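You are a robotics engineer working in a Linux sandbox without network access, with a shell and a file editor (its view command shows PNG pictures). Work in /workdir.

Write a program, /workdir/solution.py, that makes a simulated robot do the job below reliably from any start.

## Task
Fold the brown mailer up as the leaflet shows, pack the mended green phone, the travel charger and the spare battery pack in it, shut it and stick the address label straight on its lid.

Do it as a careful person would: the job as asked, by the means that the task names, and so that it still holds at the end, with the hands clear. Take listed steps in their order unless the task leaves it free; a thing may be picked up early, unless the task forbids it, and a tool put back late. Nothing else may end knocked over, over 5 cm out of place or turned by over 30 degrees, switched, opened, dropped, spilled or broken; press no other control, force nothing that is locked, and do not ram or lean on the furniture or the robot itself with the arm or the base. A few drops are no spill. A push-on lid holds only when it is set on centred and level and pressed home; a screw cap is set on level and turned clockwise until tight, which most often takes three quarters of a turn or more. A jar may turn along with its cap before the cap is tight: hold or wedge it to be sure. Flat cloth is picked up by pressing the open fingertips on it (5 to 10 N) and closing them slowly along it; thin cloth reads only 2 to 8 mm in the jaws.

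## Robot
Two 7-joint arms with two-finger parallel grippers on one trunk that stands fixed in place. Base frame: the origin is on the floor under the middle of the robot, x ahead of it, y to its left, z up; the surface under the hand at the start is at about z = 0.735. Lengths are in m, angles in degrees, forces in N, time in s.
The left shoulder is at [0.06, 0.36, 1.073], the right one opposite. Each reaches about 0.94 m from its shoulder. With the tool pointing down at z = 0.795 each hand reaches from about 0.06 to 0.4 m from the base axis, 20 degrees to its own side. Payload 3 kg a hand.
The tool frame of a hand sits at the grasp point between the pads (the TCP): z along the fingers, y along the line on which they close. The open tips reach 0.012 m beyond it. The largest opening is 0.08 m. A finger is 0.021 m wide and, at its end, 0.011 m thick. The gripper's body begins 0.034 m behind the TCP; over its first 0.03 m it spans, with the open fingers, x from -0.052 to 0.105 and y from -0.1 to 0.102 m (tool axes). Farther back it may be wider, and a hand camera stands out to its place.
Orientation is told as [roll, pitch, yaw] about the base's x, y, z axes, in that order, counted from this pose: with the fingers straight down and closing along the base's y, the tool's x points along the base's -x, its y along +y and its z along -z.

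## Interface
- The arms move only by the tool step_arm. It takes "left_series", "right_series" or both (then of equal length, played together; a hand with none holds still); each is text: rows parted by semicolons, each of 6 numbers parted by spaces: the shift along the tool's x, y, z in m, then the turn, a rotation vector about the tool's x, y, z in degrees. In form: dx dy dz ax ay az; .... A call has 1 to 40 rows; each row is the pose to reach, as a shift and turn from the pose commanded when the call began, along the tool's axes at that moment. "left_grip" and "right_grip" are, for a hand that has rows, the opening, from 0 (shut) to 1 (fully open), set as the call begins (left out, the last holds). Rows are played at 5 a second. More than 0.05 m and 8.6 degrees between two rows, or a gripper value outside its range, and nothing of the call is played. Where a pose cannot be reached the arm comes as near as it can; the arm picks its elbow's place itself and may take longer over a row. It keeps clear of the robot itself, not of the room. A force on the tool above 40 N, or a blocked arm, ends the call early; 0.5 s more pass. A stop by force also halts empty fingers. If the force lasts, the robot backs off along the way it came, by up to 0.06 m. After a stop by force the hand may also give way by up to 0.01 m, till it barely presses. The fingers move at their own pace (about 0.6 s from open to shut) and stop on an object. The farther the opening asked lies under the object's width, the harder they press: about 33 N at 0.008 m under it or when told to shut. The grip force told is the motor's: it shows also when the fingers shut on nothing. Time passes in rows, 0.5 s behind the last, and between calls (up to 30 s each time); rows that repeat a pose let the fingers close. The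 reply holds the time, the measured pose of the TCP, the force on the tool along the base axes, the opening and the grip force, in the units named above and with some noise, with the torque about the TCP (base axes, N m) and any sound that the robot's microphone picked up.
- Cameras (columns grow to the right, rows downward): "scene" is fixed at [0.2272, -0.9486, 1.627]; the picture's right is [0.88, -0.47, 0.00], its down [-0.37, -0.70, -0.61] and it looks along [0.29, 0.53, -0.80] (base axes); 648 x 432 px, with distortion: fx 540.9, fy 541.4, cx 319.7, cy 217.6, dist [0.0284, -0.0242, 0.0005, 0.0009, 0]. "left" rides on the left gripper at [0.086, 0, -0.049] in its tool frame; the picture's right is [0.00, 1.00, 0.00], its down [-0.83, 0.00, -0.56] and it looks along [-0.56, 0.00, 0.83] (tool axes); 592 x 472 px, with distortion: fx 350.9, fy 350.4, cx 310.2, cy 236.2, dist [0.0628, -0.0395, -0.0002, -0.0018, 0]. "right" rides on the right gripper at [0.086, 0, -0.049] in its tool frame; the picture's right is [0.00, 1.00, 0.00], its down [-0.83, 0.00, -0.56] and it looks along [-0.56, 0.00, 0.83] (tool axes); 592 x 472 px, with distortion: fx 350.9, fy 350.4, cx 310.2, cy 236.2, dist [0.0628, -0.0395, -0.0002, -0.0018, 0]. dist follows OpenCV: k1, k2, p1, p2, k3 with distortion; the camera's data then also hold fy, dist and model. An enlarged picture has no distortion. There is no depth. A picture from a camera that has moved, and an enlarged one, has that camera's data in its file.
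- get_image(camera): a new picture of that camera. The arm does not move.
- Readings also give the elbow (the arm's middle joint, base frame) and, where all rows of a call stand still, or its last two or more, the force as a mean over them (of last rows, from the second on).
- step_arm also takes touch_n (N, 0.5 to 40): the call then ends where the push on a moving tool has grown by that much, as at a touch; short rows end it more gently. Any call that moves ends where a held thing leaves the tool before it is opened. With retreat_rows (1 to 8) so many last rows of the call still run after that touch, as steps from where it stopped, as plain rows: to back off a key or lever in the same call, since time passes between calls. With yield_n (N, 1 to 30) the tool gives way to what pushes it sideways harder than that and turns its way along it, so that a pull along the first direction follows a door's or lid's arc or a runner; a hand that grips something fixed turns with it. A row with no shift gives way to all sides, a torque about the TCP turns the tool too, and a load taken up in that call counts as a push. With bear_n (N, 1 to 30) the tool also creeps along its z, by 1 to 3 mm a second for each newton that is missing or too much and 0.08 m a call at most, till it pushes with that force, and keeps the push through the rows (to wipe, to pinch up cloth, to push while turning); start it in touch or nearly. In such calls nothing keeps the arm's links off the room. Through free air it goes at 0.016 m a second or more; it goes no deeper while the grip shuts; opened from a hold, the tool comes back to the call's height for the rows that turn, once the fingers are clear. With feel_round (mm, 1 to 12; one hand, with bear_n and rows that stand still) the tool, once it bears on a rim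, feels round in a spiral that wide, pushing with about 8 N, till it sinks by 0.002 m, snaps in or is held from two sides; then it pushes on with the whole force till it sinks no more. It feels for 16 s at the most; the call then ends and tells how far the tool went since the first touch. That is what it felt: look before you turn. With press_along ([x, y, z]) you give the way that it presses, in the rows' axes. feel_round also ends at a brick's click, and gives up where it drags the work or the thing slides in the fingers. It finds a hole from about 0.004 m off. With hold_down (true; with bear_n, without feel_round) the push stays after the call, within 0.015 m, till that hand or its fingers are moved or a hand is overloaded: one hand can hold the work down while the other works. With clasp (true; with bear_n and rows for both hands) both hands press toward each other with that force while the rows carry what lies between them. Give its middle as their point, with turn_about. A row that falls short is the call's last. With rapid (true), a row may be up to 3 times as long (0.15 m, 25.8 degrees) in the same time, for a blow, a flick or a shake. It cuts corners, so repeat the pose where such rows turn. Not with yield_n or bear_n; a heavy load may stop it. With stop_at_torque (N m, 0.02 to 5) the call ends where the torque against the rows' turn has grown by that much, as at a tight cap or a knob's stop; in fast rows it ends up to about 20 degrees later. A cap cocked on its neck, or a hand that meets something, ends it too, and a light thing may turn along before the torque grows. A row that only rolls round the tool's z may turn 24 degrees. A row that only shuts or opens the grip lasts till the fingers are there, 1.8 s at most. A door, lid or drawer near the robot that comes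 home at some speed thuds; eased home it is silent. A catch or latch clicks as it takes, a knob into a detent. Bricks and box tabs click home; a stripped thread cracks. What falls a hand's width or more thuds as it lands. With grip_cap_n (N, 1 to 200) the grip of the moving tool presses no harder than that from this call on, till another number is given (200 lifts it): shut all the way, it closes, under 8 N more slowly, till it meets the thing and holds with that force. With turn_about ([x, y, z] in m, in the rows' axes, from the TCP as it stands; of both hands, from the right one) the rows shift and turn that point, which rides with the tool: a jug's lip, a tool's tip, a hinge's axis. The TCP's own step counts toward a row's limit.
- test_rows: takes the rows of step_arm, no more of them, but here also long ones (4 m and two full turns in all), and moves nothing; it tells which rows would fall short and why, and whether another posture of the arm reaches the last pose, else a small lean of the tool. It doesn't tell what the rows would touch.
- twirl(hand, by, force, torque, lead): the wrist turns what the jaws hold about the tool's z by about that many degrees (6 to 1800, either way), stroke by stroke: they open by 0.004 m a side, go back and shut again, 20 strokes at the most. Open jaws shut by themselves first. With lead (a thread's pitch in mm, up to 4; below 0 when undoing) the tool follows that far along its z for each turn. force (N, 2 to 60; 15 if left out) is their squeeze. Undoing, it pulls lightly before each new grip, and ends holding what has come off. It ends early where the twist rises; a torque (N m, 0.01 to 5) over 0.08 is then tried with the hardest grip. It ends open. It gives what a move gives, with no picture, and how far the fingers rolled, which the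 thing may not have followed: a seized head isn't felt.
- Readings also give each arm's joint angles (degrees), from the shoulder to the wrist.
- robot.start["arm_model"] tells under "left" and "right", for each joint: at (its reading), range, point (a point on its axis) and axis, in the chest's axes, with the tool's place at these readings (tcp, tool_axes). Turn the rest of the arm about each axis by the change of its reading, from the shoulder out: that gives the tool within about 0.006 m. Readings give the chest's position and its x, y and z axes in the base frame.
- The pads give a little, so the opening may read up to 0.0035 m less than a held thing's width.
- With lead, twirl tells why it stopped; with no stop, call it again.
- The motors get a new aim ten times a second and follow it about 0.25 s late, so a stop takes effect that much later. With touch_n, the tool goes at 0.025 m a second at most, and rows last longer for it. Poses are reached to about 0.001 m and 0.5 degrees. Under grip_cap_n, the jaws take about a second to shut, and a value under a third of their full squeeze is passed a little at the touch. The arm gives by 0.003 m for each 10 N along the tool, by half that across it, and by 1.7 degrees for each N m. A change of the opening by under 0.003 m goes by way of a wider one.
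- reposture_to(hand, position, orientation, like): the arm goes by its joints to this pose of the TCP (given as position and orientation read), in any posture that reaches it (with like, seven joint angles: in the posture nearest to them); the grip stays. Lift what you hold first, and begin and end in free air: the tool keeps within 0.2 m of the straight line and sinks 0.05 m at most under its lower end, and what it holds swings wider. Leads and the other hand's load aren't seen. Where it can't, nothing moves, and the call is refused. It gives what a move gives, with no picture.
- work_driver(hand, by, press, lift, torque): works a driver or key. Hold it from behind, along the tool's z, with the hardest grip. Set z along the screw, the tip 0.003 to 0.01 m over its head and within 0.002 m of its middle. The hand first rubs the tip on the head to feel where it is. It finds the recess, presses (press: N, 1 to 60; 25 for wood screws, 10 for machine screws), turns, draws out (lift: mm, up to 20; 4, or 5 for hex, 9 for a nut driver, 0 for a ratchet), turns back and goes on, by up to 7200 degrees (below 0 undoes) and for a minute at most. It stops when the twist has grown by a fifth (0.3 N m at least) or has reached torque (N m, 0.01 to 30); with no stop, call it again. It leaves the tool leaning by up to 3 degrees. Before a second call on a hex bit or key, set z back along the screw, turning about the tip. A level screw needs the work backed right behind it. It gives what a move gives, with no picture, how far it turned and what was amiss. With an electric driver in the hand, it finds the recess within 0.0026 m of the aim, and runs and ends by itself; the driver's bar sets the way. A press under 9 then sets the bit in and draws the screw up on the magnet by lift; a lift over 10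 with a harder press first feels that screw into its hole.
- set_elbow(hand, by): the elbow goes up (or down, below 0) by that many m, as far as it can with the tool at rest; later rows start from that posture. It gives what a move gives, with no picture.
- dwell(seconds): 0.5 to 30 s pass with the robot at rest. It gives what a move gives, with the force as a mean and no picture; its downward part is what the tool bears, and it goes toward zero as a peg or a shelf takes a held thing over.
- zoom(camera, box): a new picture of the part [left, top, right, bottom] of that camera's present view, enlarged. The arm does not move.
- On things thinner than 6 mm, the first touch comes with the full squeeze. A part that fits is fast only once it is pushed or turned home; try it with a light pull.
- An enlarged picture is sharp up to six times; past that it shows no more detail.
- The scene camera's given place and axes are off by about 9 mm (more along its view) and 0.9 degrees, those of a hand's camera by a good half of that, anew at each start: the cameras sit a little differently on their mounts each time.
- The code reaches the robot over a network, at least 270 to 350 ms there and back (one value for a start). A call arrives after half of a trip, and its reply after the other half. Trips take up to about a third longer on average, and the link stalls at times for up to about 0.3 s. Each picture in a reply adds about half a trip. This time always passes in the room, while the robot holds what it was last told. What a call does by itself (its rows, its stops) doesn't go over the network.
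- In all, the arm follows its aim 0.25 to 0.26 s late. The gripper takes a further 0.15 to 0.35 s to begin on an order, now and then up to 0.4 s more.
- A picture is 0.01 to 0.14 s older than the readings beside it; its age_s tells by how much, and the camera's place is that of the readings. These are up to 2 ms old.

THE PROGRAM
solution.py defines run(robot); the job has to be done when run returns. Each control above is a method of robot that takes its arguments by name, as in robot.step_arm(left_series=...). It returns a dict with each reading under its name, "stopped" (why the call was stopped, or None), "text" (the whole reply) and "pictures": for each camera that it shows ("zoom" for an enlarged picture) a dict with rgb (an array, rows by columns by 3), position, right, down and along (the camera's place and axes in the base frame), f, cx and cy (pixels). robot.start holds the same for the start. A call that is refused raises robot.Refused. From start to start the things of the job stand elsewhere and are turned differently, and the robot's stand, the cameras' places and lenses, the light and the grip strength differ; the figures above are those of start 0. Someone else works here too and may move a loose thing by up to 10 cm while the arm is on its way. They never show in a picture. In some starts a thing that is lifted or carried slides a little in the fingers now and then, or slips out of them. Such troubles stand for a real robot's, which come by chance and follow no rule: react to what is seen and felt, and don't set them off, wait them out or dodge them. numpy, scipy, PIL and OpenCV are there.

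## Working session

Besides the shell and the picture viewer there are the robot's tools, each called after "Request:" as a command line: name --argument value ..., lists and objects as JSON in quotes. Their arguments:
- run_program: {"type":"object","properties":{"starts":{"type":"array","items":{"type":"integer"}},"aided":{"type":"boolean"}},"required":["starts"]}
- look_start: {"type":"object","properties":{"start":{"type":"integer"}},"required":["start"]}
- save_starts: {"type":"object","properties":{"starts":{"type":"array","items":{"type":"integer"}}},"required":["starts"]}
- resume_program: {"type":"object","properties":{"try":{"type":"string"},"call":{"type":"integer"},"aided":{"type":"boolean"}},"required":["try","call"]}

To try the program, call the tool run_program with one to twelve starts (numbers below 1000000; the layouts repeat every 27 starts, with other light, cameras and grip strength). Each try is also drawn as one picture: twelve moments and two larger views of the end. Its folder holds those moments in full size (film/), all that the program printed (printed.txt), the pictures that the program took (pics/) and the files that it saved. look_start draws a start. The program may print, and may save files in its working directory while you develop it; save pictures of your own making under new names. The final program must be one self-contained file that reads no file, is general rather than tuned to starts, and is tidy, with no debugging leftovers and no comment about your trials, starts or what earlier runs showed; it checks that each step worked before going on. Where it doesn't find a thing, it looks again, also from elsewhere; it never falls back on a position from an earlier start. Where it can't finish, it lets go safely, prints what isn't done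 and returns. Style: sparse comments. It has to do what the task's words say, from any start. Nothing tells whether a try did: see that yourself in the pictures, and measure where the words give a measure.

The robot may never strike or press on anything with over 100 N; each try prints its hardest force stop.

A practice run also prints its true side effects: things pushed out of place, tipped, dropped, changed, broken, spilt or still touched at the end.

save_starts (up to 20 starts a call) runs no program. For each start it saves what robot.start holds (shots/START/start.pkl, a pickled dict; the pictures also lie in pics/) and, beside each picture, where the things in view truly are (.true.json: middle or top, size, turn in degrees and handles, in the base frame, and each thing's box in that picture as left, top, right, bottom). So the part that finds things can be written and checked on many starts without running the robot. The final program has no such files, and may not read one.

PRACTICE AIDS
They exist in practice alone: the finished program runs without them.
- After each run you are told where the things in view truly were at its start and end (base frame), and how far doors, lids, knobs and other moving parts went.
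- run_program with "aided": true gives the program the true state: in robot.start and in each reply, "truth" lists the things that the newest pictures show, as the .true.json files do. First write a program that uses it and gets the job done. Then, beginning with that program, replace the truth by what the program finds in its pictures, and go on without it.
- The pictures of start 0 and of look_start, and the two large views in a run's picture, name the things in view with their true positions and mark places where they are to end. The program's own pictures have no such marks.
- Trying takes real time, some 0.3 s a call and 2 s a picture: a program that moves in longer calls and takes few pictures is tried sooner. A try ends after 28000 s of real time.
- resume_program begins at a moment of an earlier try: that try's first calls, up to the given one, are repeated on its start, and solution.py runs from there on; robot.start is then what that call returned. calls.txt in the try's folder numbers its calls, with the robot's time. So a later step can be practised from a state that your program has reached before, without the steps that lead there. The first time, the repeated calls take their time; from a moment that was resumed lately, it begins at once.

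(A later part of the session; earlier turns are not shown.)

```bash
cd /workdir; sed -n 815,1360p solution.py
```

```text
            fits.append((np.abs(extra - seen_flank).sum() + np.prod(hi - lo) / cv2.contourArea(c) * 30 - 30,
                         *M @ ((lo + hi) / 2 + np.sign(flank) * seen_flank / 2), yaw))
        found.append(min(fits))
    return sorted(f for f in found if f[0] < 14)


def find_mat(shots, state):
    """The middle of the mat, beside which the leaflet and the label feeder stand."""
    G = grid((570, -350, MAT), (500, 440), 4)
    score = np.zeros(G.shape[:2], np.float32)
    count = score + 0.01
    for shot in shots:
        rgb, seen = shot.top_view(G, state)
        score += seen * coloured('mat', rgb, state)
        count += seen
    share = score / count
    local = (G - vec(state['x'], state['y'], 0)) @ Rz(state['yaw'])
    ij = np.clip(local[..., :2] + 300.5, 0, 599).astype(int)
    vote = np.float32((share * 2 - 1) * (count > 0.5) * (OWNER[ij[..., 1], ij[..., 0]] < 0))
    fit = cv2.boxFilter(vote, -1, (121, 111), normalize=False, borderType=cv2.BORDER_CONSTANT)
    return G[np.unravel_index(fit.argmax(), fit.shape)][:2]


# ---- Sliding the flat blank

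WEIGHT, SPREAD = 45j, 140  # the middle of the blank's friction, and its radius
# Points of the blank's edge that bear a push, each with the way to push it.
PUSHES = [(g * p.real + 1j * p.imag, g * n.real + 1j * n.imag) for g in (-1, 1)
          for p, n in ((25 - 111.7j, 1j), (75 - 111.7j, 1j), (15 + 266.2j, -1j), (42 + 266.2j, -1j), (219.3 + 30j, -1),
                       (219.3 - 30j, -1), (195 + 47j, -1j), (195 - 47j, 1j), (77.2 + 232j, -1), (136.8 + 78j, -1),
                       (136.8 - 78j, -1), (133.6 + 172j, -1))]
HULL = np.array([g * p.real + 1j * p.imag for g in (-1, 1)
                 for p in (30 - 112j, 105 - 112j, 137 - 95j, 178 - 70j, 220 - 46j, 222 + 0j, 220 + 46j, 178 + 90j,
                           150 + 135j, 134 + 187j, 100 + 230j, 70 + 263j, 22 + 266j)])


def pushed(point, normal, far):
    """The shift and the turn of the flat blank, in its own frame, when a point of its edge is pushed that far."""
    lever = ((point - WEIGHT).conjugate() * normal).imag
    pole = WEIGHT + 1j * normal * SPREAD ** 2 / lever
    turn = np.exp(1j * np.sign(lever) * far / abs(point - pole))
    return pole * (1 - turn), turn


def plan_push(start, goal, blank_room, finger_room):
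    """The first of the few pushes that take the blank to the goal; poses are complex (place, turn)."""
    far = np.arange(0, 221, 10.0)
    point, normal = [np.array(v)[:, None] for v in zip(*PUSHES)]
    shift, turn = pushed(point, normal, far)
    finger = shift + turn * (point - normal * 14)
    finger[:, 0] -= normal[:, 0] * 10
    place, turned, cost, first = np.array([start[0]]), np.array([start[1]]), np.zeros(1), None
    best = np.inf, None
    for depth in range(5):
        c, e = place[:, None, None], turned[:, None, None]
        C, E = c + e * shift, e * turn
        tight = np.maximum(0, -blank_room(C, E))
        tight = np.maximum.accumulate(np.maximum(0, tight - tight[..., :1]), axis=2)
        blocked = np.maximum.accumulate(finger_room(c + e * finger) < 0, axis=2) | (far == 0)
        total = (cost[:, None, None] + 1 + far / 500 + tight / 4 + blocked * 1000).ravel()
        C, E = C.ravel(), E.ravel()
        miss = np.hypot(abs(C - goal[0]) / 14, np.degrees(np.angle(E / goal[1])) / 8)
        index = np.arange(len(total))
        first = index if first is None else first[index // shift.size]
        done = total + np.maximum(miss - 0.5, 0) * 1.2
        k = done.argmin()
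        if done[k] < best[0]:
            best = done[k], first[k]
        if best[0] < depth + 2.2:
            break
        rank = np.argsort(total + abs(C + E * WEIGHT - goal[0] - goal[1] * WEIGHT) / 90
                          + abs(np.angle(E / goal[1])) * 1.6)[:3000]
        cells = np.c_[C.real / 18, C.imag / 18, np.angle(E) * 7][rank].round()
        keep = rank[np.sort(np.unique(cells, axis=0, return_index=True)[1])[:120]]
        place, turned, cost, first = C[keep], E[keep], total[keep], first[keep]
    if best[0] > 500:
        raise Trouble('no room to push the mailer')
    i, j = divmod(best[1], len(far))
    return *PUSHES[i], far[j]


# ---- The job


class Hands:
    """What is known of the bench, and moves in the mailer's frame."""

    def __init__(self, robot):
        self.bot = Bot(robot, self.room)
        self.box = {}  # the mailer's x, y, yaw and hinge angles, the card's colour and the cameras' corrections
        self.centre, self.axes = vec(0, 0, CARD), np.eye(3)
        self.mat = self.label = None
        self.items = {}
        self.doubted = 0
        self.safe_z = 150  # a height at which a hand clears the mailer
        self.braced = self.way_out = None
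        self.unsure = {}  # the range of each hinge that the step in hand may have moved
        self.finished = set()

    def believe(self, box):
        self.box = box
        self.centre, self.axes = vec(box['x'], box['y'], CARD), Rz(box['yaw'])

    def angle(self, *panels):
        return sum(self.box.get(k, 0) for k in panels)

    def room(self, balls):
        """How far the balls of an arm stay from the leaflet, the label feeder and the mailer."""
        P, r = balls[:, :3], balls[:, 3]
        high = P[:, 2] - TABLE
        if self.mat is None:
            return (high - r).min()
        leaflet = np.maximum((self.mat[0] + 225 - P[:, 0]) * cos(25) + high * sin(25), high - 275)
        feeder = np.maximum(self.mat[1] + 255 - P[:, 1], high - 85)
        box = np.maximum(np.linalg.norm((P - self.centre)[:, :2], axis=1) - 150, high - self.safe_z + 75)
        return (np.min([leaflet, feeder, box, high - 25], axis=0) - r).min()

    def to_base(self, p, R):
        return self.centre + self.axes @ p, self.axes @ R

    def at(self, hand):
        return self.axes.T @ (self.bot.pose(hand)[0] - self.centre)

    def aim(self, hand):
        return self.axes.T @ (self.bot.aim[hand][0] - self.centre), self.axes.T @ self.bot.aim[hand][1]

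    def force(self, hand):
        return self.axes.T @ self.bot.force(hand)

    def via(self, hand, poses, **kw):
        return self.bot.via(hand, [self.to_base(p, R) for p, R in poses], **kw)

    def go(self, hand, p, R=None, **kw):
        return self.via(hand, [(p, self.aim(hand)[1] if R is None else R)], **kw)

    def shift(self, hand, d, **kw):
        return self.bot.shift(hand, self.axes @ d, **kw)

    def touch(self, hand, d, *a):
        return self.bot.touch(hand, self.axes @ d, *a)

    def rise(self, hand):
        p = self.aim(hand)[0]
        if p[2] < self.safe_z - 5:
            self.go(hand, vec(p[0], p[1], self.safe_z), soft=True)

    def fly(self, hand, p, R, *ahead, grip=None):
        self.rise(hand)
        self.bot.fly(hand, [self.to_base(*w) for w in ((vec(p[0], p[1], max(p[2], self.safe_z)), R), (p, R)) + ahead])
        if p[2] < self.safe_z:
            self.go(hand, p, R, grip=grip)

    def creep(self, hand, poses, **kw):
        """A slow move through what should be free air."""
        if self.via(hand, poses, step=8, touch_n=6, **kw):
            raise Trouble('a finger met something')

    def level(self, hand, z, tol=0.5):
        """Brings the TCP to a height over the mailer's base."""
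        for _ in range(3):
            d = z - self.at(hand)[2]
            if abs(d) < tol or (d < 0 and self.force(hand)[2] > 4):
                break
            self.shift(hand, UP * d * 0.8, hold=2, step=2)

    def hold(self, hand, p, R, grip=70):
        """Holds the mailer down at p, without dragging it sideways."""
        bot = self.bot
        p = vec(*p) + UP * (drop(R, grip) + 9)
        self.go(hand, p + UP * min(60, self.aim(hand)[0][2] - p[2]), R, grip=grip, hold=1)
        self.creep(hand, [(p, R)], hold=1)
        if not bot.touch(hand, -UP * 18):
            raise Trouble('nothing under the fingers')
        bot.bear(hand, 24)
        bot.bear(hand, 30, bot.force(hand) * [1, 1, 0] / 2.4)

    def let_go(self, hand, up=15):
        bot = self.bot
        bot.holder = None
        bot.sync(hand)
        bot.shift(hand, UP * (up + 22), step=14)
        bot.sync(hand)

    def unbrace(self):
        if self.braced is not None:
            self.let_go('left', 0)
            self.go('left', self.way_out)
            self.braced = None

    def park_left(self):
        self.unbrace()
        self.rise('left')
        if self.bot.pose('left')[0][1] < 200:
            self.bot.fly('left', [(vec(430, 250, 1030), TOOL_DOWN)])

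    def park_right(self):
        self.rise('right')
        self.bot.fly('right', [(vec(480, -600, 1050), TOOL_DOWN)])

    def retreat(self):
        """Lets go and draws both hands clear; the one that holds the mailer down goes last."""
        bot = self.bot
        for hand in sorted(('right', 'left'), key=lambda hand: hand == bot.holder):
            bot.sync(hand)
            if hand == bot.holder:
                self.braced = None
                self.let_go(hand)
                self.rise(hand)
            elif self.at(hand)[2] < self.safe_z - 5:
                bot.shift(hand, 0, grip=min(80, bot.width(hand) + 14), hold=3, soft=True, grip_cap_n=200)
                bot.shift(hand, -bot.aim[hand][1][:, 2] * 50, step=12, soft=True, loose=True)
                bot.shift(hand, UP * (self.safe_z - self.at(hand)[2]), soft=True, loose=True)
        self.park_left()


class Watch(Hands):
    """Finds things with the hands' cameras."""

    def snap(self, camera='right'):
        bot = self.bot
        bot.robot.dwell(seconds=0.5)
        arms = np.vstack([shadow(bot.chain[hand], bot.joints(hand), bot.width(hand)) for hand in HANDS])
        return Shot(camera, bot.robot.get_image(camera=camera)['pictures'][camera], arms)

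    def look(self, P, headings, off, far):
        """A picture of P from the first of the headings that the right arm reaches well."""
        bot = self.bot
        self.rise('right')
        options = []
        for more in (0, 12, 24):
            for a in headings:
                pose = view(P, a, off + more, far)
                options.append((bot.posture('right', [pose])[0][0], pose))
                if options[-1][0] > 3:
                    bot.fly('right', [pose])
                    return self.snap()
        bot.fly('right', [max(options, key=lambda o: o[0])[1]])
        return self.snap()

    def survey(self):
        """Finds the flat blank, and by it the true mounting of the camera."""
        for x, y in ((580, -400), (560, -500), (600, -300), (500, -400), (660, -400)):
            shots = [self.look(vec(x, y, MAT), (180, -135), 15, 480)]
            box = refine(shots, search(shots, dict(x=x - 20, y=y - 10, yaw=0), 190, 178, 10), POSE)
            if support(shots, box)[0] < 0.45:
                continue
            self.believe(box)
            middle = self.centre + self.axes @ vec(0, 60, 0)
            shots += [self.look(middle, *v) for v in (((180, -150), 30, 380), ((180, -150), 10, 260),
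                                                      ((105, 135), 15, 400), ((-80, -110), 15, 400))]
            box = refine(shots, box, POSE | MOUNT['right'], (8, 6, 4, 2, 1, 1))
            if min(support([shot], box)[0] for shot in shots) > 0.65:
                break
        else:
            raise Trouble('the mailer is not to be seen')
        self.believe(box)
        card = self.centre + grid((0, 60, 0), (70, 150), 10) @ self.axes.T
        box['card'] = np.median(np.vstack([rgb[seen] for rgb, seen in (shot.top_view(card, box) for shot in shots)]),
                                axis=0)
        self.mat = find_mat(shots, box)

    def match_arms(self):
        """The two arms read their places a little differently: finds by how much."""
        bot = self.bot
        to = vec(60, 360, CARD) - self.centre
        P = self.centre + unit(to) * max(60, norm(to) - 690)
        shots = []
        self.park_right()
        for a, far in ((125, 380), (125, 230), (60, 300), (190, 300), (-130, 330)):
            pose = view(P, a, 26, far)
            if bot.posture('left', [pose])[0][0] > 0:
                bot.fly('left', [pose])
                shots.append(self.snap('left'))
        box = refine(shots, self.box, POSE | MOUNT['left'], (8, 6, 4, 2, 1, 1))
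        offset = vec(box['x'], box['y'], CARD) - self.centre
        if len(shots) > 2 and norm(offset) < 7:
            bot.offset['left'] = offset
            bot.sync('left')
        self.finished.add('match')

    def measure(self, shots, unknown):
        box = fit_mailer(shots, self.box, unknown)
        if box:
            self.believe(box)
        return bool(box)

    def inspect(self, **unknown):
        """Looks at the mailer from above, and from more sides if that doesn't do."""
        yaw = self.box['yaw']
        low = self.angle('BW') < 30
        middle = self.centre + self.axes @ (vec(0, 55, 0) if low else vec(0, 5, 40))
        shots = []
        best = yaw + (180 if 'LFE' in unknown else 0 if 'RFE' in unknown else -90)
        pull = 0.7 * (best == yaw - 90)
        sides = [180, -135, 135] if low else sorted((-45, -75, -105, -135, 180, 150, 120),
                                                    key=lambda a: abs(turn_of(a - best)) + abs(turn_of(a + 135)) * pull)
        for k, far in enumerate((400 if low else 340, 440, 500)):
            shots = shots[-1:] + [self.look(middle, sides[k:] + sides[:k], 18, far)]
            if self.measure(shots, unknown) or (k and self.measure(shots[-1:], unknown)):
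                return
        raise Trouble('the mailer is not to be seen')

    def check(self):
        self.inspect(**self.unsure)

    def confirm(self):
        """Checks that the mailer was still in its place when a hand came down on it."""
        c, yaw = self.centre, self.box['yaw']
        self.inspect()
        if norm(self.centre - c) > 9 or abs(turn_of(self.box['yaw'] - yaw)) > 5:
            raise Trouble('the mailer has moved')

    def glance(self):
        """Looks at the mailer past the left hand, and goes by that only if it has plainly moved."""
        shot = self.look(self.centre + UP * 40, [self.box['yaw'] + a for a in (0, 30, -30, 60)], 32, 340)
        box = fit_mailer([shot], self.box, {})
        if box and (np.hypot(box['x'] - self.centre[0], box['y'] - self.centre[1]) > 5
                    or abs(turn_of(box['yaw'] - self.box['yaw'])) > 2):
            self.believe(box)

    def on_bench(self, x, y):
        x, y = vec(x, y) - self.mat
        return -235 < x < (330 if y < -200 else 220) and -700 < y < 255

    def seen(self, shot, kind, P, half=260):
        found = [f[1:] for f in spot(shot, self.box, kind, (P[0], P[1], TABLE + SIZES[kind][2]), (half, half))
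                 if self.on_bench(*f[1:3])]
        return vec(*found[0]) if found else None

    def still_there(self, kind):
        """Whether the thing shows under the open fingers; a place that two looks agreed on is trusted."""
        x, y, yaw = self.items[kind]
        wide, long, high = SIZES[kind]
        rgb, seen = self.snap().top_view(vec(x, y, TABLE + high + 2)
                                         + grid((0, 0, 0), (wide / 2 + 12, long / 2 + 12), 1) @ Rz(yaw).T, self.box)
        mask = np.zeros(seen.shape, np.uint8)
        cv2.drawContours(mask, outlines(coloured(kind, rgb, self.box) | ~seen, 11, 5), -1, 1, -1)
        if mask[14:-14, 14:-14].mean() > 0.7 or abs(self.doubted - complex(x, y)) < 6:
            return True
        self.doubted = complex(x, y)
        return False

    def find(self, kind):
        """Looks closely at a thing where it was last seen, else searches the bench for it."""
        for x, y in ((0, -370), (0, -100), (-110, -470), (130, -330), (60, -500), (0, 100), (0, -300)):
            for _ in range(2):
                if self.items.get(kind) is None:
                    break
                P = np.r_[self.items[kind][:2], TABLE]
                out = np.angle(flat(P) - SHOULDER, True)
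                self.items[kind] = self.seen(self.look(P, (out - 90, out - 130, out + 180, out + 120), 4,
                                                       max(250, self.safe_z + 20)), kind, P, 170)
                if self.items[kind] is not None and norm((self.items[kind] - P)[:2]) < 45:
                    return self.items[kind]
            P = np.r_[self.mat + (x, y), TABLE]
            self.items[kind] = self.seen(self.look(P, (180, -120), 12, 430), kind, P)
        raise Trouble('the %s is not to be seen' % kind)

    def find_things(self):
        P = np.r_[self.mat + (10, -370), TABLE]
        shot = self.look(P, (180, -120), 12, 430)
        self.items = {kind: self.seen(shot, kind, P) for kind in ('battery', 'charger', 'phone')}
        for kind, pose in list(self.items.items()):
            if pose is None:
                self.find(kind)

    def find_label(self):
        for x, y, far in ((-60, 325, 280), (-20, 325, 380), (-110, 300, 380), (40, 350, 380)):
            P = np.r_[self.mat + (x, y), FEEDER_TOP]
            found = spot(self.look(P, (215, 240, 180), 20, far), self.box, 'label', P, (170, 110))
            if found:
                self.label = vec(*found[0][1:3], FEEDER_TOP), (found[0][3] + 180) % 180 - 90
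                return
        raise Trouble('the label is not to be seen')

    def packed(self, kind):
        shot = self.look(self.centre + UP * 20, [self.box['yaw'] - a for a in (90, 60, 120)], 10, 300)
        mask = thing_mask(shot, self.box, kind,
                          self.centre + grid((0, 2, 38 if kind == 'phone' else 20), (82, 48), 1) @ self.axes.T)
        area = max([cv2.contourArea(c) for c in outlines(mask, 9, 11)], default=0)
        return area > 0.4 * np.prod(SIZES[kind][:2])

    def labelled(self):
        shot = self.look(self.centre + UP * 60, [self.box['yaw'] - a for a in (90, 60, 120)], 5, 260)
        for _, x, y, yaw in spot(shot, self.box, 'label', self.centre + UP * 61, (110, 110)):
            at = self.axes.T @ (vec(x, y, 0) - self.centre)
            askew = (yaw - self.box['yaw'] + 45) % 90 - 45
            if abs(at[0]) < 50 and abs(at[1]) < 15 and abs(askew) < 6:
                return True
        return False


class Fold(Watch):
    """The strokes that fold, shut and label the mailer."""

    def pry(self, hand, hinge, out, length, R, angle, pushes):
        """Lifts a flat panel's edge by friction; returns how far that edge lies from where it was expected."""

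        def point(u, z):
            return hinge + (u + FINGER) * out + (z + TIP) * UP

        for _ in range(3):
            self.via(hand, [(point(length + 7, 25), R), (point(length + 6, 5), R), (point(length + 6, 2.5), R)], grip=0,
                     hold=3)
            self.level(hand, TIP - 0.3)
            for _ in range(2):
                self.touch(hand, -out * ((self.at(hand) - point(length - 6, 0)) @ out), 2.5, 1)
                if (self.at(hand) - point(length, 0)) @ out < 3.5:
                    break
            if self.at(hand)[2] > TIP - 0.3:
                self.shift(hand, out * 2.5, hold=1)
                self.level(hand, TIP - 0.8)
            for push in pushes:
                for _ in range(5):
                    d = push - self.force(hand) @ out
                    if d < 0.15 * push:
                        break
                    self.shift(hand, -out * min(d / 2.6, 3), step=1, hold=2)
                if push < pushes[-1]:
                    self.shift(hand, UP * 3.5, step=0.7, hold=2)
            p0 = self.aim(hand)[0]
            off = out * ((self.at(hand) - point(length, 0)) @ out + 0.5)

            def arc(a):
                return p0 + length * (out * (cos(a) - 1) + UP * sin(a))

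            self.via(hand, [(arc(a), R) for a in 57 / length * np.array([0.6, 1.5, 2.7, 4, 5.5])], hold=1)
            self.via(hand, [(arc(a), R) for a in span(420 / length, angle, 130 / length)], hold=2)
            held = self.force(hand) @ out > 1
            self.via(hand, [(point(0, 0) + off + out * (length * cos(a) + 1 + (angle - a) * 0.3)
                             + UP * (length * sin(a) + 1), R) for a in span(angle * 0.9, angle * 0.1, 500 / length)])
            if held or len(pushes) > 1:
                return off
        raise Trouble('panel would not lift')

    def crease(self, hand, pose, side, goal):
        """Presses a long wall over, till the fingertip's place tells that it lies at the goal angle."""
        a = goal - 6
        self.via(hand, [pose(v) for v in span(132, a, 2)], hold=2)
        for _ in range(5):
            R = self.axes.T @ self.bot.pose(hand)[1]
            tip = self.at(hand) + R[:, 2] * TIP
            edge = max((tip + R[:, j] * d for j, w in ((0, 10), (1, 10.5)) for d in (-w, w)),
                       key=lambda p: -side * p[1])
            now = 181.6 - np.degrees(np.arctan2(edge[2], 51.3 - side * edge[1]))
            if now > goal - 0.8 or norm(self.force(hand)) > 32:
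                break
            a += min(goal - now, 4)
            self.via(hand, [pose(a)], step=1.5, hold=2)

    def fold_front_wall(self):
        """Pries the front wall up and creases it so far that it springs back to upright."""
        hand, holder = 'left', 'right'
        hinge = vec(55, -51.3, 0)
        out = -Y
        length = 60.4
        R = lean(0, 0)
        holding = lean(122, 28)
        self.fly(hand, hinge + out * 80 + UP * 150, R, (hinge + out * 80, R), (hinge - out * 30 + UP * 40, R))
        self.fly(holder, vec(-38, 20, 150), holding, (vec(-38, 20, 15), holding))
        self.hold(holder, (-38, 20, 0), holding)
        off = self.pry(hand, hinge, out, length, R, 42, [11]) if self.angle('FW') < 14 else np.zeros(3)
        self.let_go(holder)
        self.hold(holder, (-45, 150, 0), holding)

        def point(u, z):
            return hinge + off + (u + FINGER) * out + (z + TIP) * UP

        def arc(a):
            if a <= 90:
                return point(length * cos(a) + 1.5 * sin(a) - np.interp(a, [15, 30, 60, 90], [1, 3, 1, 0]),
                             length * sin(a) - np.interp(a, [15, 45, 90], [9, 10, 10]))
            r = np.interp(a, [90, 120], [50, 55])
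            return point(r * cos(a) + 1.5 * sin(a), r * sin(a) - 1.5 * cos(a))

        self.via(hand, [(arc(15) + out * 6, R)] + [(arc(a), R) for a in span(15, 130, 4)])
        self.crease(hand, lambda a: (arc(a), R), -1, 151)
        self.bot.sync(hand)
        self.via(hand, [(arc(a), R) for a in span(135, 80, 12)] + [(arc(80) + UP * 40, R)])
        self.let_go(holder, 100)
        self.box.update(FW=85, LFE=-10, RFE=-10)

    def fold_back_wall(self):
        """Pries the tuck flap up, so that a finger can get under the lid and raise the back wall by it."""
        hand, holder = 'right', 'left'
        out = Y
        R = lean(0, 0, 0)
        holding = lean(-58, 28)

        def wait():
            self.fly(hand, vec(-42, 285, 150), R, (vec(-42, 285, 10), R), (vec(-15, 285, 20), lean(90, 30)))

        wait()
        self.fly(holder, vec(48, 135, 130), holding, (vec(48, 135, 20), holding), (vec(170, 0, 20), lean(-25, 28)))
        self.hold(holder, (48, 135, 0), holding)
        self.confirm()
        wait()
        self.pry(hand, vec(-42, 212.2, 0), out, 54.8, R, 52, [11])
        self.box['TF'] = 26
        self.shift(hand, vec(0, 15, 10))
        holding = lean(-25, 28)
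        self.let_go(holder, 30)
        self.go(holder, vec(170, 0, 60), holding)
        self.hold(holder, (170, 0, 0), holding, grip=60)
        self.braced = self.bot.pose(holder)[0]
        self.way_out = vec(175, 0, 80)
        self.swing_back_wall()

    def swing_back_wall(self):
        hand = 'right'
        hinge = vec(-15, 51.3, 0)
        out = Y

        def touching(a, r, t):
            R = lean(90, t)
            point = hinge + (out * cos(a) + UP * sin(a)) * r + (out * sin(a) - UP * cos(a)) * 1.5
            return point - R @ vec(-10, 0, TIP), R

        def flap(a):
            return touching(a, np.interp(a, [5, 15, 30, 115], [204, 200, 197, 192]),
                            np.interp(a, [3, 10, 25, 45, 80, 115], [28, 32, 40, 50, 50, 35]))

        def pose(a):
            return touching(a, np.interp(a, [40, 60, 77, 90, 105, 120, 150], [150, 145, 128, 98, 56, 54, 55]),
                            np.interp(a, [40, 77, 90, 105, 150], [56, 55, 46, 32, 10]))

        p, R = flap(4)
        p[2] = drop(R) + 4.5
        self.via(hand, [(p + out * 24 + UP * 10, R), (p + out * 22 + UP * 2, R), (p + out * 18, R), (p + out * 9, R),
                        (p, R)] + [flap(a) for a in span(5.5, 20, 1.5)])
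        self.via(hand, [flap(a) for a in span(22, 70, 3)])
        self.via(hand, [flap(a) for a in span(73, 115, 3)])
        self.via(hand, [flap(a) for a in span(108, 42, 7)] + [pose(40)])
        self.via(hand, [pose(a) for a in span(44, 77, 4)] + [pose(a) for a in span(79, 105, 2)])
        self.via(hand, [pose(a) for a in span(108, 130, 3)])
        self.crease(hand, pose, 1, 151)
        self.bot.sync(hand)
        self.via(hand, [pose(a) for a in span(135, 105, 6)] + [(pose(105)[0] + out * d, lean(90, 32))
                                                               for d in (10, 20, 35, 60)])
        self.safe_z = 290
        self.box.update(BW=88, L=2, TF=26, LBE=-10, RBE=-10)

    def turn_box(self, goal, yaw):
        """Slides the mailer to another place by its front wall."""
        hand = 'right'
        bot = self.bot
```

```bash
cd /workdir; sed -n 1706,2170p solution.py
```

```text
                        for dz in (6, 0, -3, -3, 6)], step=8)
        self.shift(hand, UP * 60)


class Job(Fold):
    """The steps of the job, each with its check."""

    def surface(self, p, reach):
        """The highest ground within reach of a point."""
        if self.angle('BW') < 30 and self.blank_gap(p) < reach:
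            return CARD + 1.5
        return MAT if (np.abs(p[:2] - self.mat) < vec(220, 240) + reach).all() else TABLE

    def blank_gap(self, p):
        """How far a point lies outside the flat blank."""
        x, y, _ = self.axes.T @ (np.r_[p[:2], 0] - self.centre)
        return -max(cv2.pointPolygonTest(np.float32(panel[3]), (x, y), True) for panel in PANELS.values())

    def finger_gap(self, kind, p, R, width):
        """How far the open fingers stay from the other things."""
        tips = np.array([p + R @ vec(x, g * (width / 2 + y), TIP) for g in (-1, 1) for x in (-11, 0, 11)
                         for y in (0, 12)]) * [1, 1, 0]
        gaps = [30]
        for other, pose in self.items.items():
            if other != kind and pose is not None:
                half = vec(SIZES[other][0], SIZES[other][1] + 34 * (other == 'charger'), 99) / 2
                gaps.append(box_distance((tips - np.r_[pose[:2], 0]) @ Rz(pose[2]), -half, half).min())
        return min(gaps)

    def carry_thing(self, kind, path, width, bare):
        """Takes a thing at the second pose of the path, and lets go of it at the last."""
        hand = 'right'
        bot = self.bot
        p, R = path[1]
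        self.rise(hand)
        bot.fly(hand, path)
        bot.via(hand, [(p + UP * 85, R), (p + UP * 40, R)], grip=min(80, width + 20), hold=1)
        bot.sync(hand)
        if not self.still_there(kind):
            raise Trouble('it has moved')
        if bot.go(hand, p, touch_n=9, step=8):
            raise Trouble('a finger met something')
        bot.shift(hand, 0, grip=0, hold=5, grip_cap_n=200)
        if abs(bot.width(hand) - width) > 5:
            raise Trouble('missed')

        def carry(poses):
            why = bot.via(hand, poses, step=22, ang=6, hold=2, soft=True)
            if bot.width(hand) < width - 8:
                self.items[kind][:2] = bot.pose(hand)[0][:2]
                raise Trouble('it has slipped')
            return why

        def set_down(goal, force):
            bot.sync(hand)
            bot.go(hand, np.r_[goal[:2], bot.aim[hand][0][2]], hold=1, soft=True)
            if not bot.go(hand, goal + UP * 15, step=6, soft=True, touch_n=7):
                bot.go(hand, goal, step=4, hold=2, soft=True, touch_n=force)
            return '' if bot.pose(hand)[0][2] < goal[2] + 12 else 'something is in its place'

        why = carry([(p + UP * 12, R)]) or carry(path[2:-1]) or set_down(path[-1][0], 7 if bare else 20)
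        if why:
            here, Q = bot.aim[hand]
            way = path[2:-1 - (not bare)]
            k = int(np.argmin([norm((q - here)[:2]) for q, _ in way]))
            carry([(np.r_[here[:2], way[k][0][2]], Q)] + way[k::-1] + [(p + UP * 30, R)])
            set_down(p - UP * 4, 7)
        bot.shift(hand, 0, grip=width + (16 if bare or why else 7), hold=3, soft=True)
        bot.shift(hand, -bot.aim[hand][1][:, 2] * 70 + UP * 20, loose=True)
        if why:
            raise Trouble(why)

    def clear_line(self):
        """The y beyond which things are out of the way of the folding."""
        return min(self.station('left side')[0][1], self.station('right side')[0][1]) - 290

    def in_the_way(self, kind):
        p = self.items[kind]
        r = np.hypot(*SIZES[kind][:2]) / 2
        R = lean(0, 0, p[2] + 90)
        return (p[1] + r > self.clear_line() or self.blank_gap(p) < r + 20 or abs(flat(p) - SHOULDER) > 765
                or self.finger_gap(kind, np.r_[p[:2], TABLE], R, SIZES[kind][0] + 20) < 4)

    def free_place(self, kind):
        r = np.hypot(*SIZES[kind][:2]) / 2
        others = [flat(p) for k, p in self.items.items() if k != kind]

        def room(p):
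            x, y = p[:2] - self.mat
            far = abs(flat(p) - SHOULDER)
            return min(self.clear_line() - p[1] - r, x + 232 - r, y + 640 - r, max(110 - x, y + 540) - r, 745 - far,
                       self.blank_gap(p) - r - 45, *(abs(flat(p) - o) - 112 for o in others))

        places = grid(np.r_[self.mat + (-20, -470), TABLE], (160, 140), 20).reshape(-1, 3)
        return max(places, key=lambda p: min(room(p), 12) - abs(flat(p) - flat(self.mat) + 480j) / 60)

    def set_aside(self, kind):
        *c, yaw = self.find(kind)
        c = vec(*c, 0)
        goal = self.free_place(kind)
        options = []
        bot = self.bot
        for width, axis in ((SIZES[kind][0], yaw), (SIZES[kind][1], yaw + 90))[:1 + (kind == 'battery')]:
            for cam in (axis + 90, axis - 90):
                for tilt in (0,) if abs(flat(c) - SHOULDER) < 750 else (0, 15, 30):
                    R = lean(cam, tilt * np.sign(((SHOULDER - flat(c)).conjugate() * phasor(cam)).real), cam)
                    low = self.surface(c, 36) + 3 + drop(R)
                    p = c + UP * low
                    end = goal * [1, 1, 0] + UP * (low - 6)
                    for turn in (0, turn_of(180 - cam)):
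                        way = [(p + (end - p) * k * [1, 1, 0] + UP * 42, Rz(turn * k) @ R)
                               for k in np.linspace(0, 1, 7)]
                        path = [(p + UP * (self.safe_z - 10), R), (p, R)] + way + [(end, way[-1][1])]
                        options.append((min(bot.posture('right', path)[0][0], 10)
                                        + 3 * min(self.finger_gap(kind, p, R, width + 20), 8) - tilt / 10
                                        - abs(turn) / 60 - width / 10, path, width, turn))
        _, path, width, turn = max(options, key=lambda o: o[0])
        self.carry_thing(kind, path, width, True)
        self.items[kind] = vec(*goal[:2], yaw + turn)

    def clear_bench(self):
        """Sets aside what lies where the mailer has to be turned and folded."""
        failed = None
        moved = []
        for _ in range(10):
            kinds = [k for k in self.items
                     if self.in_the_way(k) and (k not in moved or self.blank_gap(self.items[k]) < 60)]
            if not kinds:
                return
            kinds = [k for k in kinds if k != failed] or kinds
            kind = max(kinds, key=lambda k: self.finger_gap(k, np.r_[self.items[k][:2], TABLE],
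                                                            lean(0, 0, self.items[k][2] + 90), SIZES[k][0] + 20))
            try:
                self.set_aside(kind)
                moved.append(kind)
            except Trouble as why:
                print('While setting the %s aside: %s.' % (kind, why))
                self.retreat()
                self.find(kind)
                failed = kind
        if any(self.blank_gap(p) < 20 for p in self.items.values()):
            raise Trouble('a thing still lies on the mailer')

    def station(self, name):
        """Where the mailer has to stand for a step, so that both arms reach it, clear of the leaflet and the feeder."""
        x, y = self.mat
        if name == 'front':
            y = min(y + 45, -245)
            return vec(min(np.clip(x - 110, 420, 570), 115 + np.sqrt(805 ** 2 - (365 - y) ** 2)), y), 185
        if name == 'back':
            x = min(x - 42, 635)
            return vec(x, np.clip(y + 90, -275 + max(0, x - 560) * 0.45, -235)), np.interp(x, [500, 630], [172, 152])
        if name == 'left side':
            return vec(np.clip(x + 30, 495, 545), min(y - 55, -360)), 78
        if name == 'right side':
            return vec(np.clip(x + 45, 535, 600), -395), -80
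        return vec(max(510, x - 150), -340), -85

    def stands_at(self, name, slack=1):
        c, yaw = self.station(name)
        return np.hypot(norm(c - self.centre[:2]) / 18, turn_of(yaw - self.box['yaw']) / 10) < slack

    def push_blank(self):
        """One push at the edge of the flat blank, toward its place for the first fold."""
        hand = 'right'
        bot = self.bot
        mat = flat(self.mat)
        feeder = flat(self.label[0] + heading(self.label[1]) * 43)
        things = [(flat(p), np.hypot(*SIZES[k][:2]) / 2) for k, p in self.items.items()]

        def gap_to(P, c, x, y):
            return np.maximum(abs((P - c).real) - x, abs((P - c).imag) - y)

        def blank_room(C, E):
            P = C[..., None] + E[..., None] * HULL
            free = np.min([gap_to(P, mat + 330, 105, 200) - 15, gap_to(P, feeder, 64, 62) - 18]
                          + [abs(P - c) - r - 18 for c, r in things], axis=0).min(-1)
            return np.minimum(free, (C + E * WEIGHT - mat).real + 185)

        def finger_room(P):
            far = abs(P - SHOULDER)
            return np.min([far - 340, 765 - far, gap_to(P, mat + 330, 105, 290) - 55,
                           np.maximum(gap_to(P, feeder, 190, 185), gap_to(P, feeder, 185, 125))]
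                          + [abs(P - c) - r - 22 for c, r in things], axis=0)

        goal, yaw = self.station('front')
        c, e = flat(self.centre), phasor(self.box['yaw'])
        point, normal, far = plan_push((c, e), (flat(goal), phasor(yaw)), blank_room, finger_room)
        shift, turn = pushed(point, normal, np.r_[0, span(0, far, 5)])
        edge = c + e * (shift + turn * point)
        normal = e * turn * normal
        edge[0] -= normal[0] * 9
        options = []
        for cam in (180, -135, 135, -90):
            n = normal / phasor(cam)
            P = edge - normal * (10.5 * abs(n.real) + 11 * abs(n.imag) - 1)
            R = lean(0, 0, cam)
            way = [vec(p.real, p.imag, 0) for p in P]
            path = [(way[0] + UP * (CARD + self.safe_z), R)] + [(p + UP * 750, R) for p in way[::4] + way[-1:]]
            balls = np.vstack([np.c_[p + HAND_BALLS[:, :3] @ R.T, HAND_BALLS[:, 3]] for p, R in path[1:]])
            clear = np.minimum(gap_to(balls[:, :2] @ [1, 1j], feeder, 64, 62),
                               gap_to(balls[:, :2] @ [1, 1j], mat + 345, 105, 200)) - balls[:, 3]
            options.append((min(bot.posture(hand, path)[0][0], 10) + min(clear.min(), 25), way, path))
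        _, way, path = max(options, key=lambda o: o[0])
        self.rise(hand)
        bot.fly(hand, path)

        def ground(ps):
            return MAT if (np.abs(np.array(ps)[:, :2] - self.mat) < vec(240, 260)).all(1).any() else TABLE

        bot.go(hand, way[0] + UP * (MAT + TIP + 14), grip=0, hold=2)
        bot.sync(hand)
        z = ground(way[:9]) + TIP + 1.2
        if bot.go(hand, way[0] + UP * (z + 1), touch_n=5, step=3, hold=1) and bot.pose(hand)[0][2] > z + 1.5:
            raise Trouble('a finger met something')
        for k in range(1, len(way), 8):
            z = ground(way[k - 1:k + 8]) + TIP + 1.2
            self.level(hand, z - CARD, 0.5)
            z = bot.aim[hand][0][2]
            if bot.via(hand, [(p + UP * z, path[0][1]) for p in way[k:k + 8]], hold=1,
                       soft=True) or bot.force(hand)[2] > 5:
                break
            now = c + e * shift[:k + 8][-1]
            self.believe({**self.box, 'x': now.real, 'y': now.imag, 'yaw': np.angle(e * turn[:k + 8][-1], True)})
        back = -normal[-1] * 4
        bot.shift(hand, vec(back.real, back.imag, 4), soft=True)
        bot.shift(hand, UP * 40)
        bot.sync(hand)

    def align(self):
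        for _ in range(14):
            if self.stands_at('front'):
                return
            try:
                self.push_blank()
            except Trouble as why:
                print('While sliding the mailer: %s.' % why)
                self.retreat()
            self.inspect()
        if not self.stands_at('front', 2):
            raise Trouble('the mailer would not slide')

    def bring(self, name):
        for _ in range(4):
            if self.stands_at(name, 0.8):
                return
            self.park_left()
            self.turn_box(*self.station(name))
            self.inspect()
        if not self.stands_at(name, 2):
            raise Trouble('the mailer would not follow')

    def brace(self, side):
        """The left hand holds the box down on the side away from the work."""
        p, R, grip, above = ((vec(168, 0, 0), lean(0, 30, 180), 60, vec(168, 0, 120)) if side < 0
                             else (vec(-91, -41, 63), lean(198, 34, 198), 0, vec(-120, -50, 130)))
        if self.braced is not None and norm(self.to_base(p, R)[0] - self.braced) < 5:
            self.bot.sync('left')
            return self.bot.bear('left')
        self.unbrace()
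        self.fly('left', above, R, (p + UP * 20, R), grip=grip)
        self.hold('left', p, R, grip=grip)
        self.confirm()
        self.braced = self.to_base(p, R)[0]
        self.way_out = above

    def prepare(self):
        self.park_left()
        self.survey()
        self.find_label()
        self.find_things()
        self.clear_bench()
        self.inspect()
        self.finished.add('survey')

    def raise_front(self):
        if self.angle('FW') < 25:
            self.align()
        if 'match' not in self.finished:
            self.match_arms()
            self.park_left()
            self.inspect()
            self.align()
        self.unsure = dict(FW=(0, 94))
        self.fold_front_wall()
        self.park_left()
        self.check()

    def raise_back(self):
        self.bring('back')
        self.unsure = dict(BW=(0, 97))
        self.fold_back_wall()
        self.park_left()
        self.check()

    def fold_ears(self, side):
        k = 'LR'[side > 0]
        self.bring('right side' if side > 0 else 'left side')
        self.brace(side)
        self.unsure = {k + 'BE': (-15, 120), k + 'FE': (-15, 120)}
        self.finished.discard(k + 'E')
        self.bend_ears(side)
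        self.check()

    def ears_in(self, side):
        k = 'LR'[side > 0]
        return k + 'E' in self.finished and min(self.angle(k + 'FE'), self.angle(k + 'BE')) > 62

    def raise_side(self, side):
        k = 'LR'[side > 0]
        hinges = {k + 'OW': 90, k + 'WT': 89, k + 'IW': 91}
        self.brace(side)
        self.unsure = {k: (0, 110) for k in hinges}
        self.bot.clicks = 0
        try:
            self.roll_side_wall(side, sum(self.box.get(k, 0) for k in hinges) < 30)
            self.lock(side)
        finally:
            if self.bot.clicks:
                self.finished.add(k)
                self.box.update(hinges)
                self.unsure = {}
        self.check()

    def open_lid(self):
        self.brace(1)
        self.unsure = dict(L=(-70, 10))
        self.bend_lid_back()
        self.park_left()
        self.check()

    def drag_clear(self, kind):
        """Draws a thing that has fallen beside the box away from it, with the fingertips on its top."""
        hand = 'right'
        bot = self.bot
        x, y, _ = self.axes.T @ (np.r_[self.items[kind][:2], 0] - self.centre)
        if not 5 < box_distance(vec(x, y, 0)[None], (-93, -53, -99), (93, 53 + 80 * (y > 53), 99))[0] < 115:
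            return False
        end = -225 if x < -93 else 225
        away = 90 - 90 * np.sign(x) if abs(x) > 93 else 90 * np.sign(y)
        options = []
        for cam in (away + 180, away):
            R = lean(away, 20, cam)
            p = against(vec(x, y, SIZES[kind][2]), UP, R) + heading(away) * 6
            path = [(p + UP * 30, R), (p, R), (p + X * (end - x), R)]
            options.append((bot.posture(hand, [self.to_base(*pose) for pose in path])[0][0], path))
        path = max(options, key=lambda o: o[0])[1]
        p, R = path[1]
        self.fly(hand, p + UP * 80, R, *path, grip=6)
        self.creep(hand, [(p + UP * 10, R)], hold=1)
        if bot.touch(hand, -UP * 18):
            self.via(hand, [(self.aim(hand)[0] + X * (end - x), R)], step=5, soft=True, loose=True, bear_n=8,
                     press_along=(-UP @ R).tolist())
            self.items[kind][:2] = self.to_base(vec(end, y, 0), R)[0][:2]
        bot.sync(hand)
        bot.shift(hand, UP * 60, soft=True)
        return True

    def pack(self, kind):
        self.bring('packing')
        self.find(kind)
        for _ in range(2):
            if self.drag_clear(kind):
                self.find(kind)
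        *c, yaw = self.items[kind]
        c = vec(*c, 0)
        width = SIZES[kind][0]
        options = []
        low, p, R = dict(battery=(6, vec(27, 11, 31), lean(0, 0, -90)), charger=(7, vec(-23, 6, 31), lean(0, 0, -90)),
                         phone=(2, vec(0, 4, 44), lean(-90, 15, 0)))[kind]
        p, R = self.to_base(p, R)
        c[2] = self.surface(c, 36) + TIP + low
        up, over = [np.r_[v[:2], CARD + 170] for v in (c, p)]
        for cam in (90, -90):
            Rc = lean(0, 0, yaw + cam)
            short = turn_of(rotvec(R @ Rc.T)[2])
            for turn in (short, short - 360 * np.sign(short)):
                way = [(up + (over - up) * k, Rz(turn * k) @ Rc) for k in np.linspace(0, 1, int(abs(turn) / 40) + 3)]
                path = [(up + UP * (self.safe_z - 170), Rc), (c, Rc)] + way + [(over, R), (p + UP * 58, R), (p, R)]
                if abs(turn) < 290:
                    options.append((self.bot.posture('right', path)[0][0] - abs(turn) / 60, path))
        self.carry_thing(kind, max(options, key=lambda o: o[0])[1], width, False)
        self.items[kind] = np.r_[p[:2], 0]
        self.check()

    def close_lid(self):
        if max(self.angle('LLW'), self.angle('RLW')) > 40:
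            raise GiveUp('the lid does not go home')
        self.bring('packing')
        if self.angle('L') < -24:
            self.push_phone()
            self.check()
        self.unsure = dict(L=(-60, 105), LLW=(-20, 120), RLW=(-20, 120))
        self.fold_wings()
        self.shut_lid()
        self.safe_z = 150
        self.park_left()
        self.box.update(L=94, TF=85, LLW=103, RLW=94)
        self.unsure = dict(L=(60, 100))
        self.check()

    def stick_label(self):
        for _ in range(3):
            far = min(-275, self.mat[1] + 120) - self.centre[1]
            if far > 15:
                self.push_box(min(far, 110))
                self.inspect()
        self.find_label()
        self.park_right()
        self.take_label(*self.label)
        self.lay_label()
        self.park_left()
        self.press_label()
        self.inspect()

    def achieve(self, what, act, done):
        """Repeats a step, which ends with a look, till it has worked."""
        for _ in range(4):
            try:
                act()
            except Trouble as why:
                print('While %s: %s.' % (what, why))
                self.retreat()
                if self.box:
                    self.check()
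            if done():
                self.unsure = {}
                return
        raise GiveUp(what + ' did not work')

    def steps(self):
        """The job as a list of (what, how, check)."""
        return [('finding the things', self.prepare, lambda: 'survey' in self.finished),
                ('raising the front wall', self.raise_front, lambda: self.angle('FW') > 74),
                ('raising the back wall', self.raise_back, lambda: self.angle('BW') > 76),
                ('folding the left ears in', partial(self.fold_ears, -1), partial(self.ears_in, -1)),
                ('locking the left wall', partial(self.raise_side, -1), lambda: 'L' in self.finished),
                ('folding the right ears in', partial(self.fold_ears, 1), partial(self.ears_in, 1)),
                ('locking the right wall', partial(self.raise_side, 1), lambda: 'R' in self.finished),
                ('bending the lid back', self.open_lid, lambda: self.angle('L') < -24),
                ('packing the battery', partial(self.pack, 'battery'), partial(self.packed, 'battery')),
                ('packing the charger', partial(self.pack, 'charger'), partial(self.packed, 'charger')),
                ('packing the phone', partial(self.pack, 'phone'), partial(self.packed, 'phone')),
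                ('shutting the lid', self.close_lid, lambda: 'lid' in self.finished and self.angle('BW', 'L') > 168),
                ('sticking the label on', self.stick_label, self.labelled)]


def run(robot):
    job = Job(robot)
    steps = job.steps()
    try:
        while steps:
            job.achieve(*steps[0])
            steps.pop(0)
    except (Trouble, GiveUp) as why:
        print('Stopped: %s.' % why)
    finally:
        try:
            job.retreat()
        except Trouble as why:
            print('The hands could not be drawn clear: %s.' % why)
    if steps:
        print('Not done: %s.' % ', '.join(step[0] for step in steps))
    else:
        print('The mailer is folded, packed, shut and labelled.')
```

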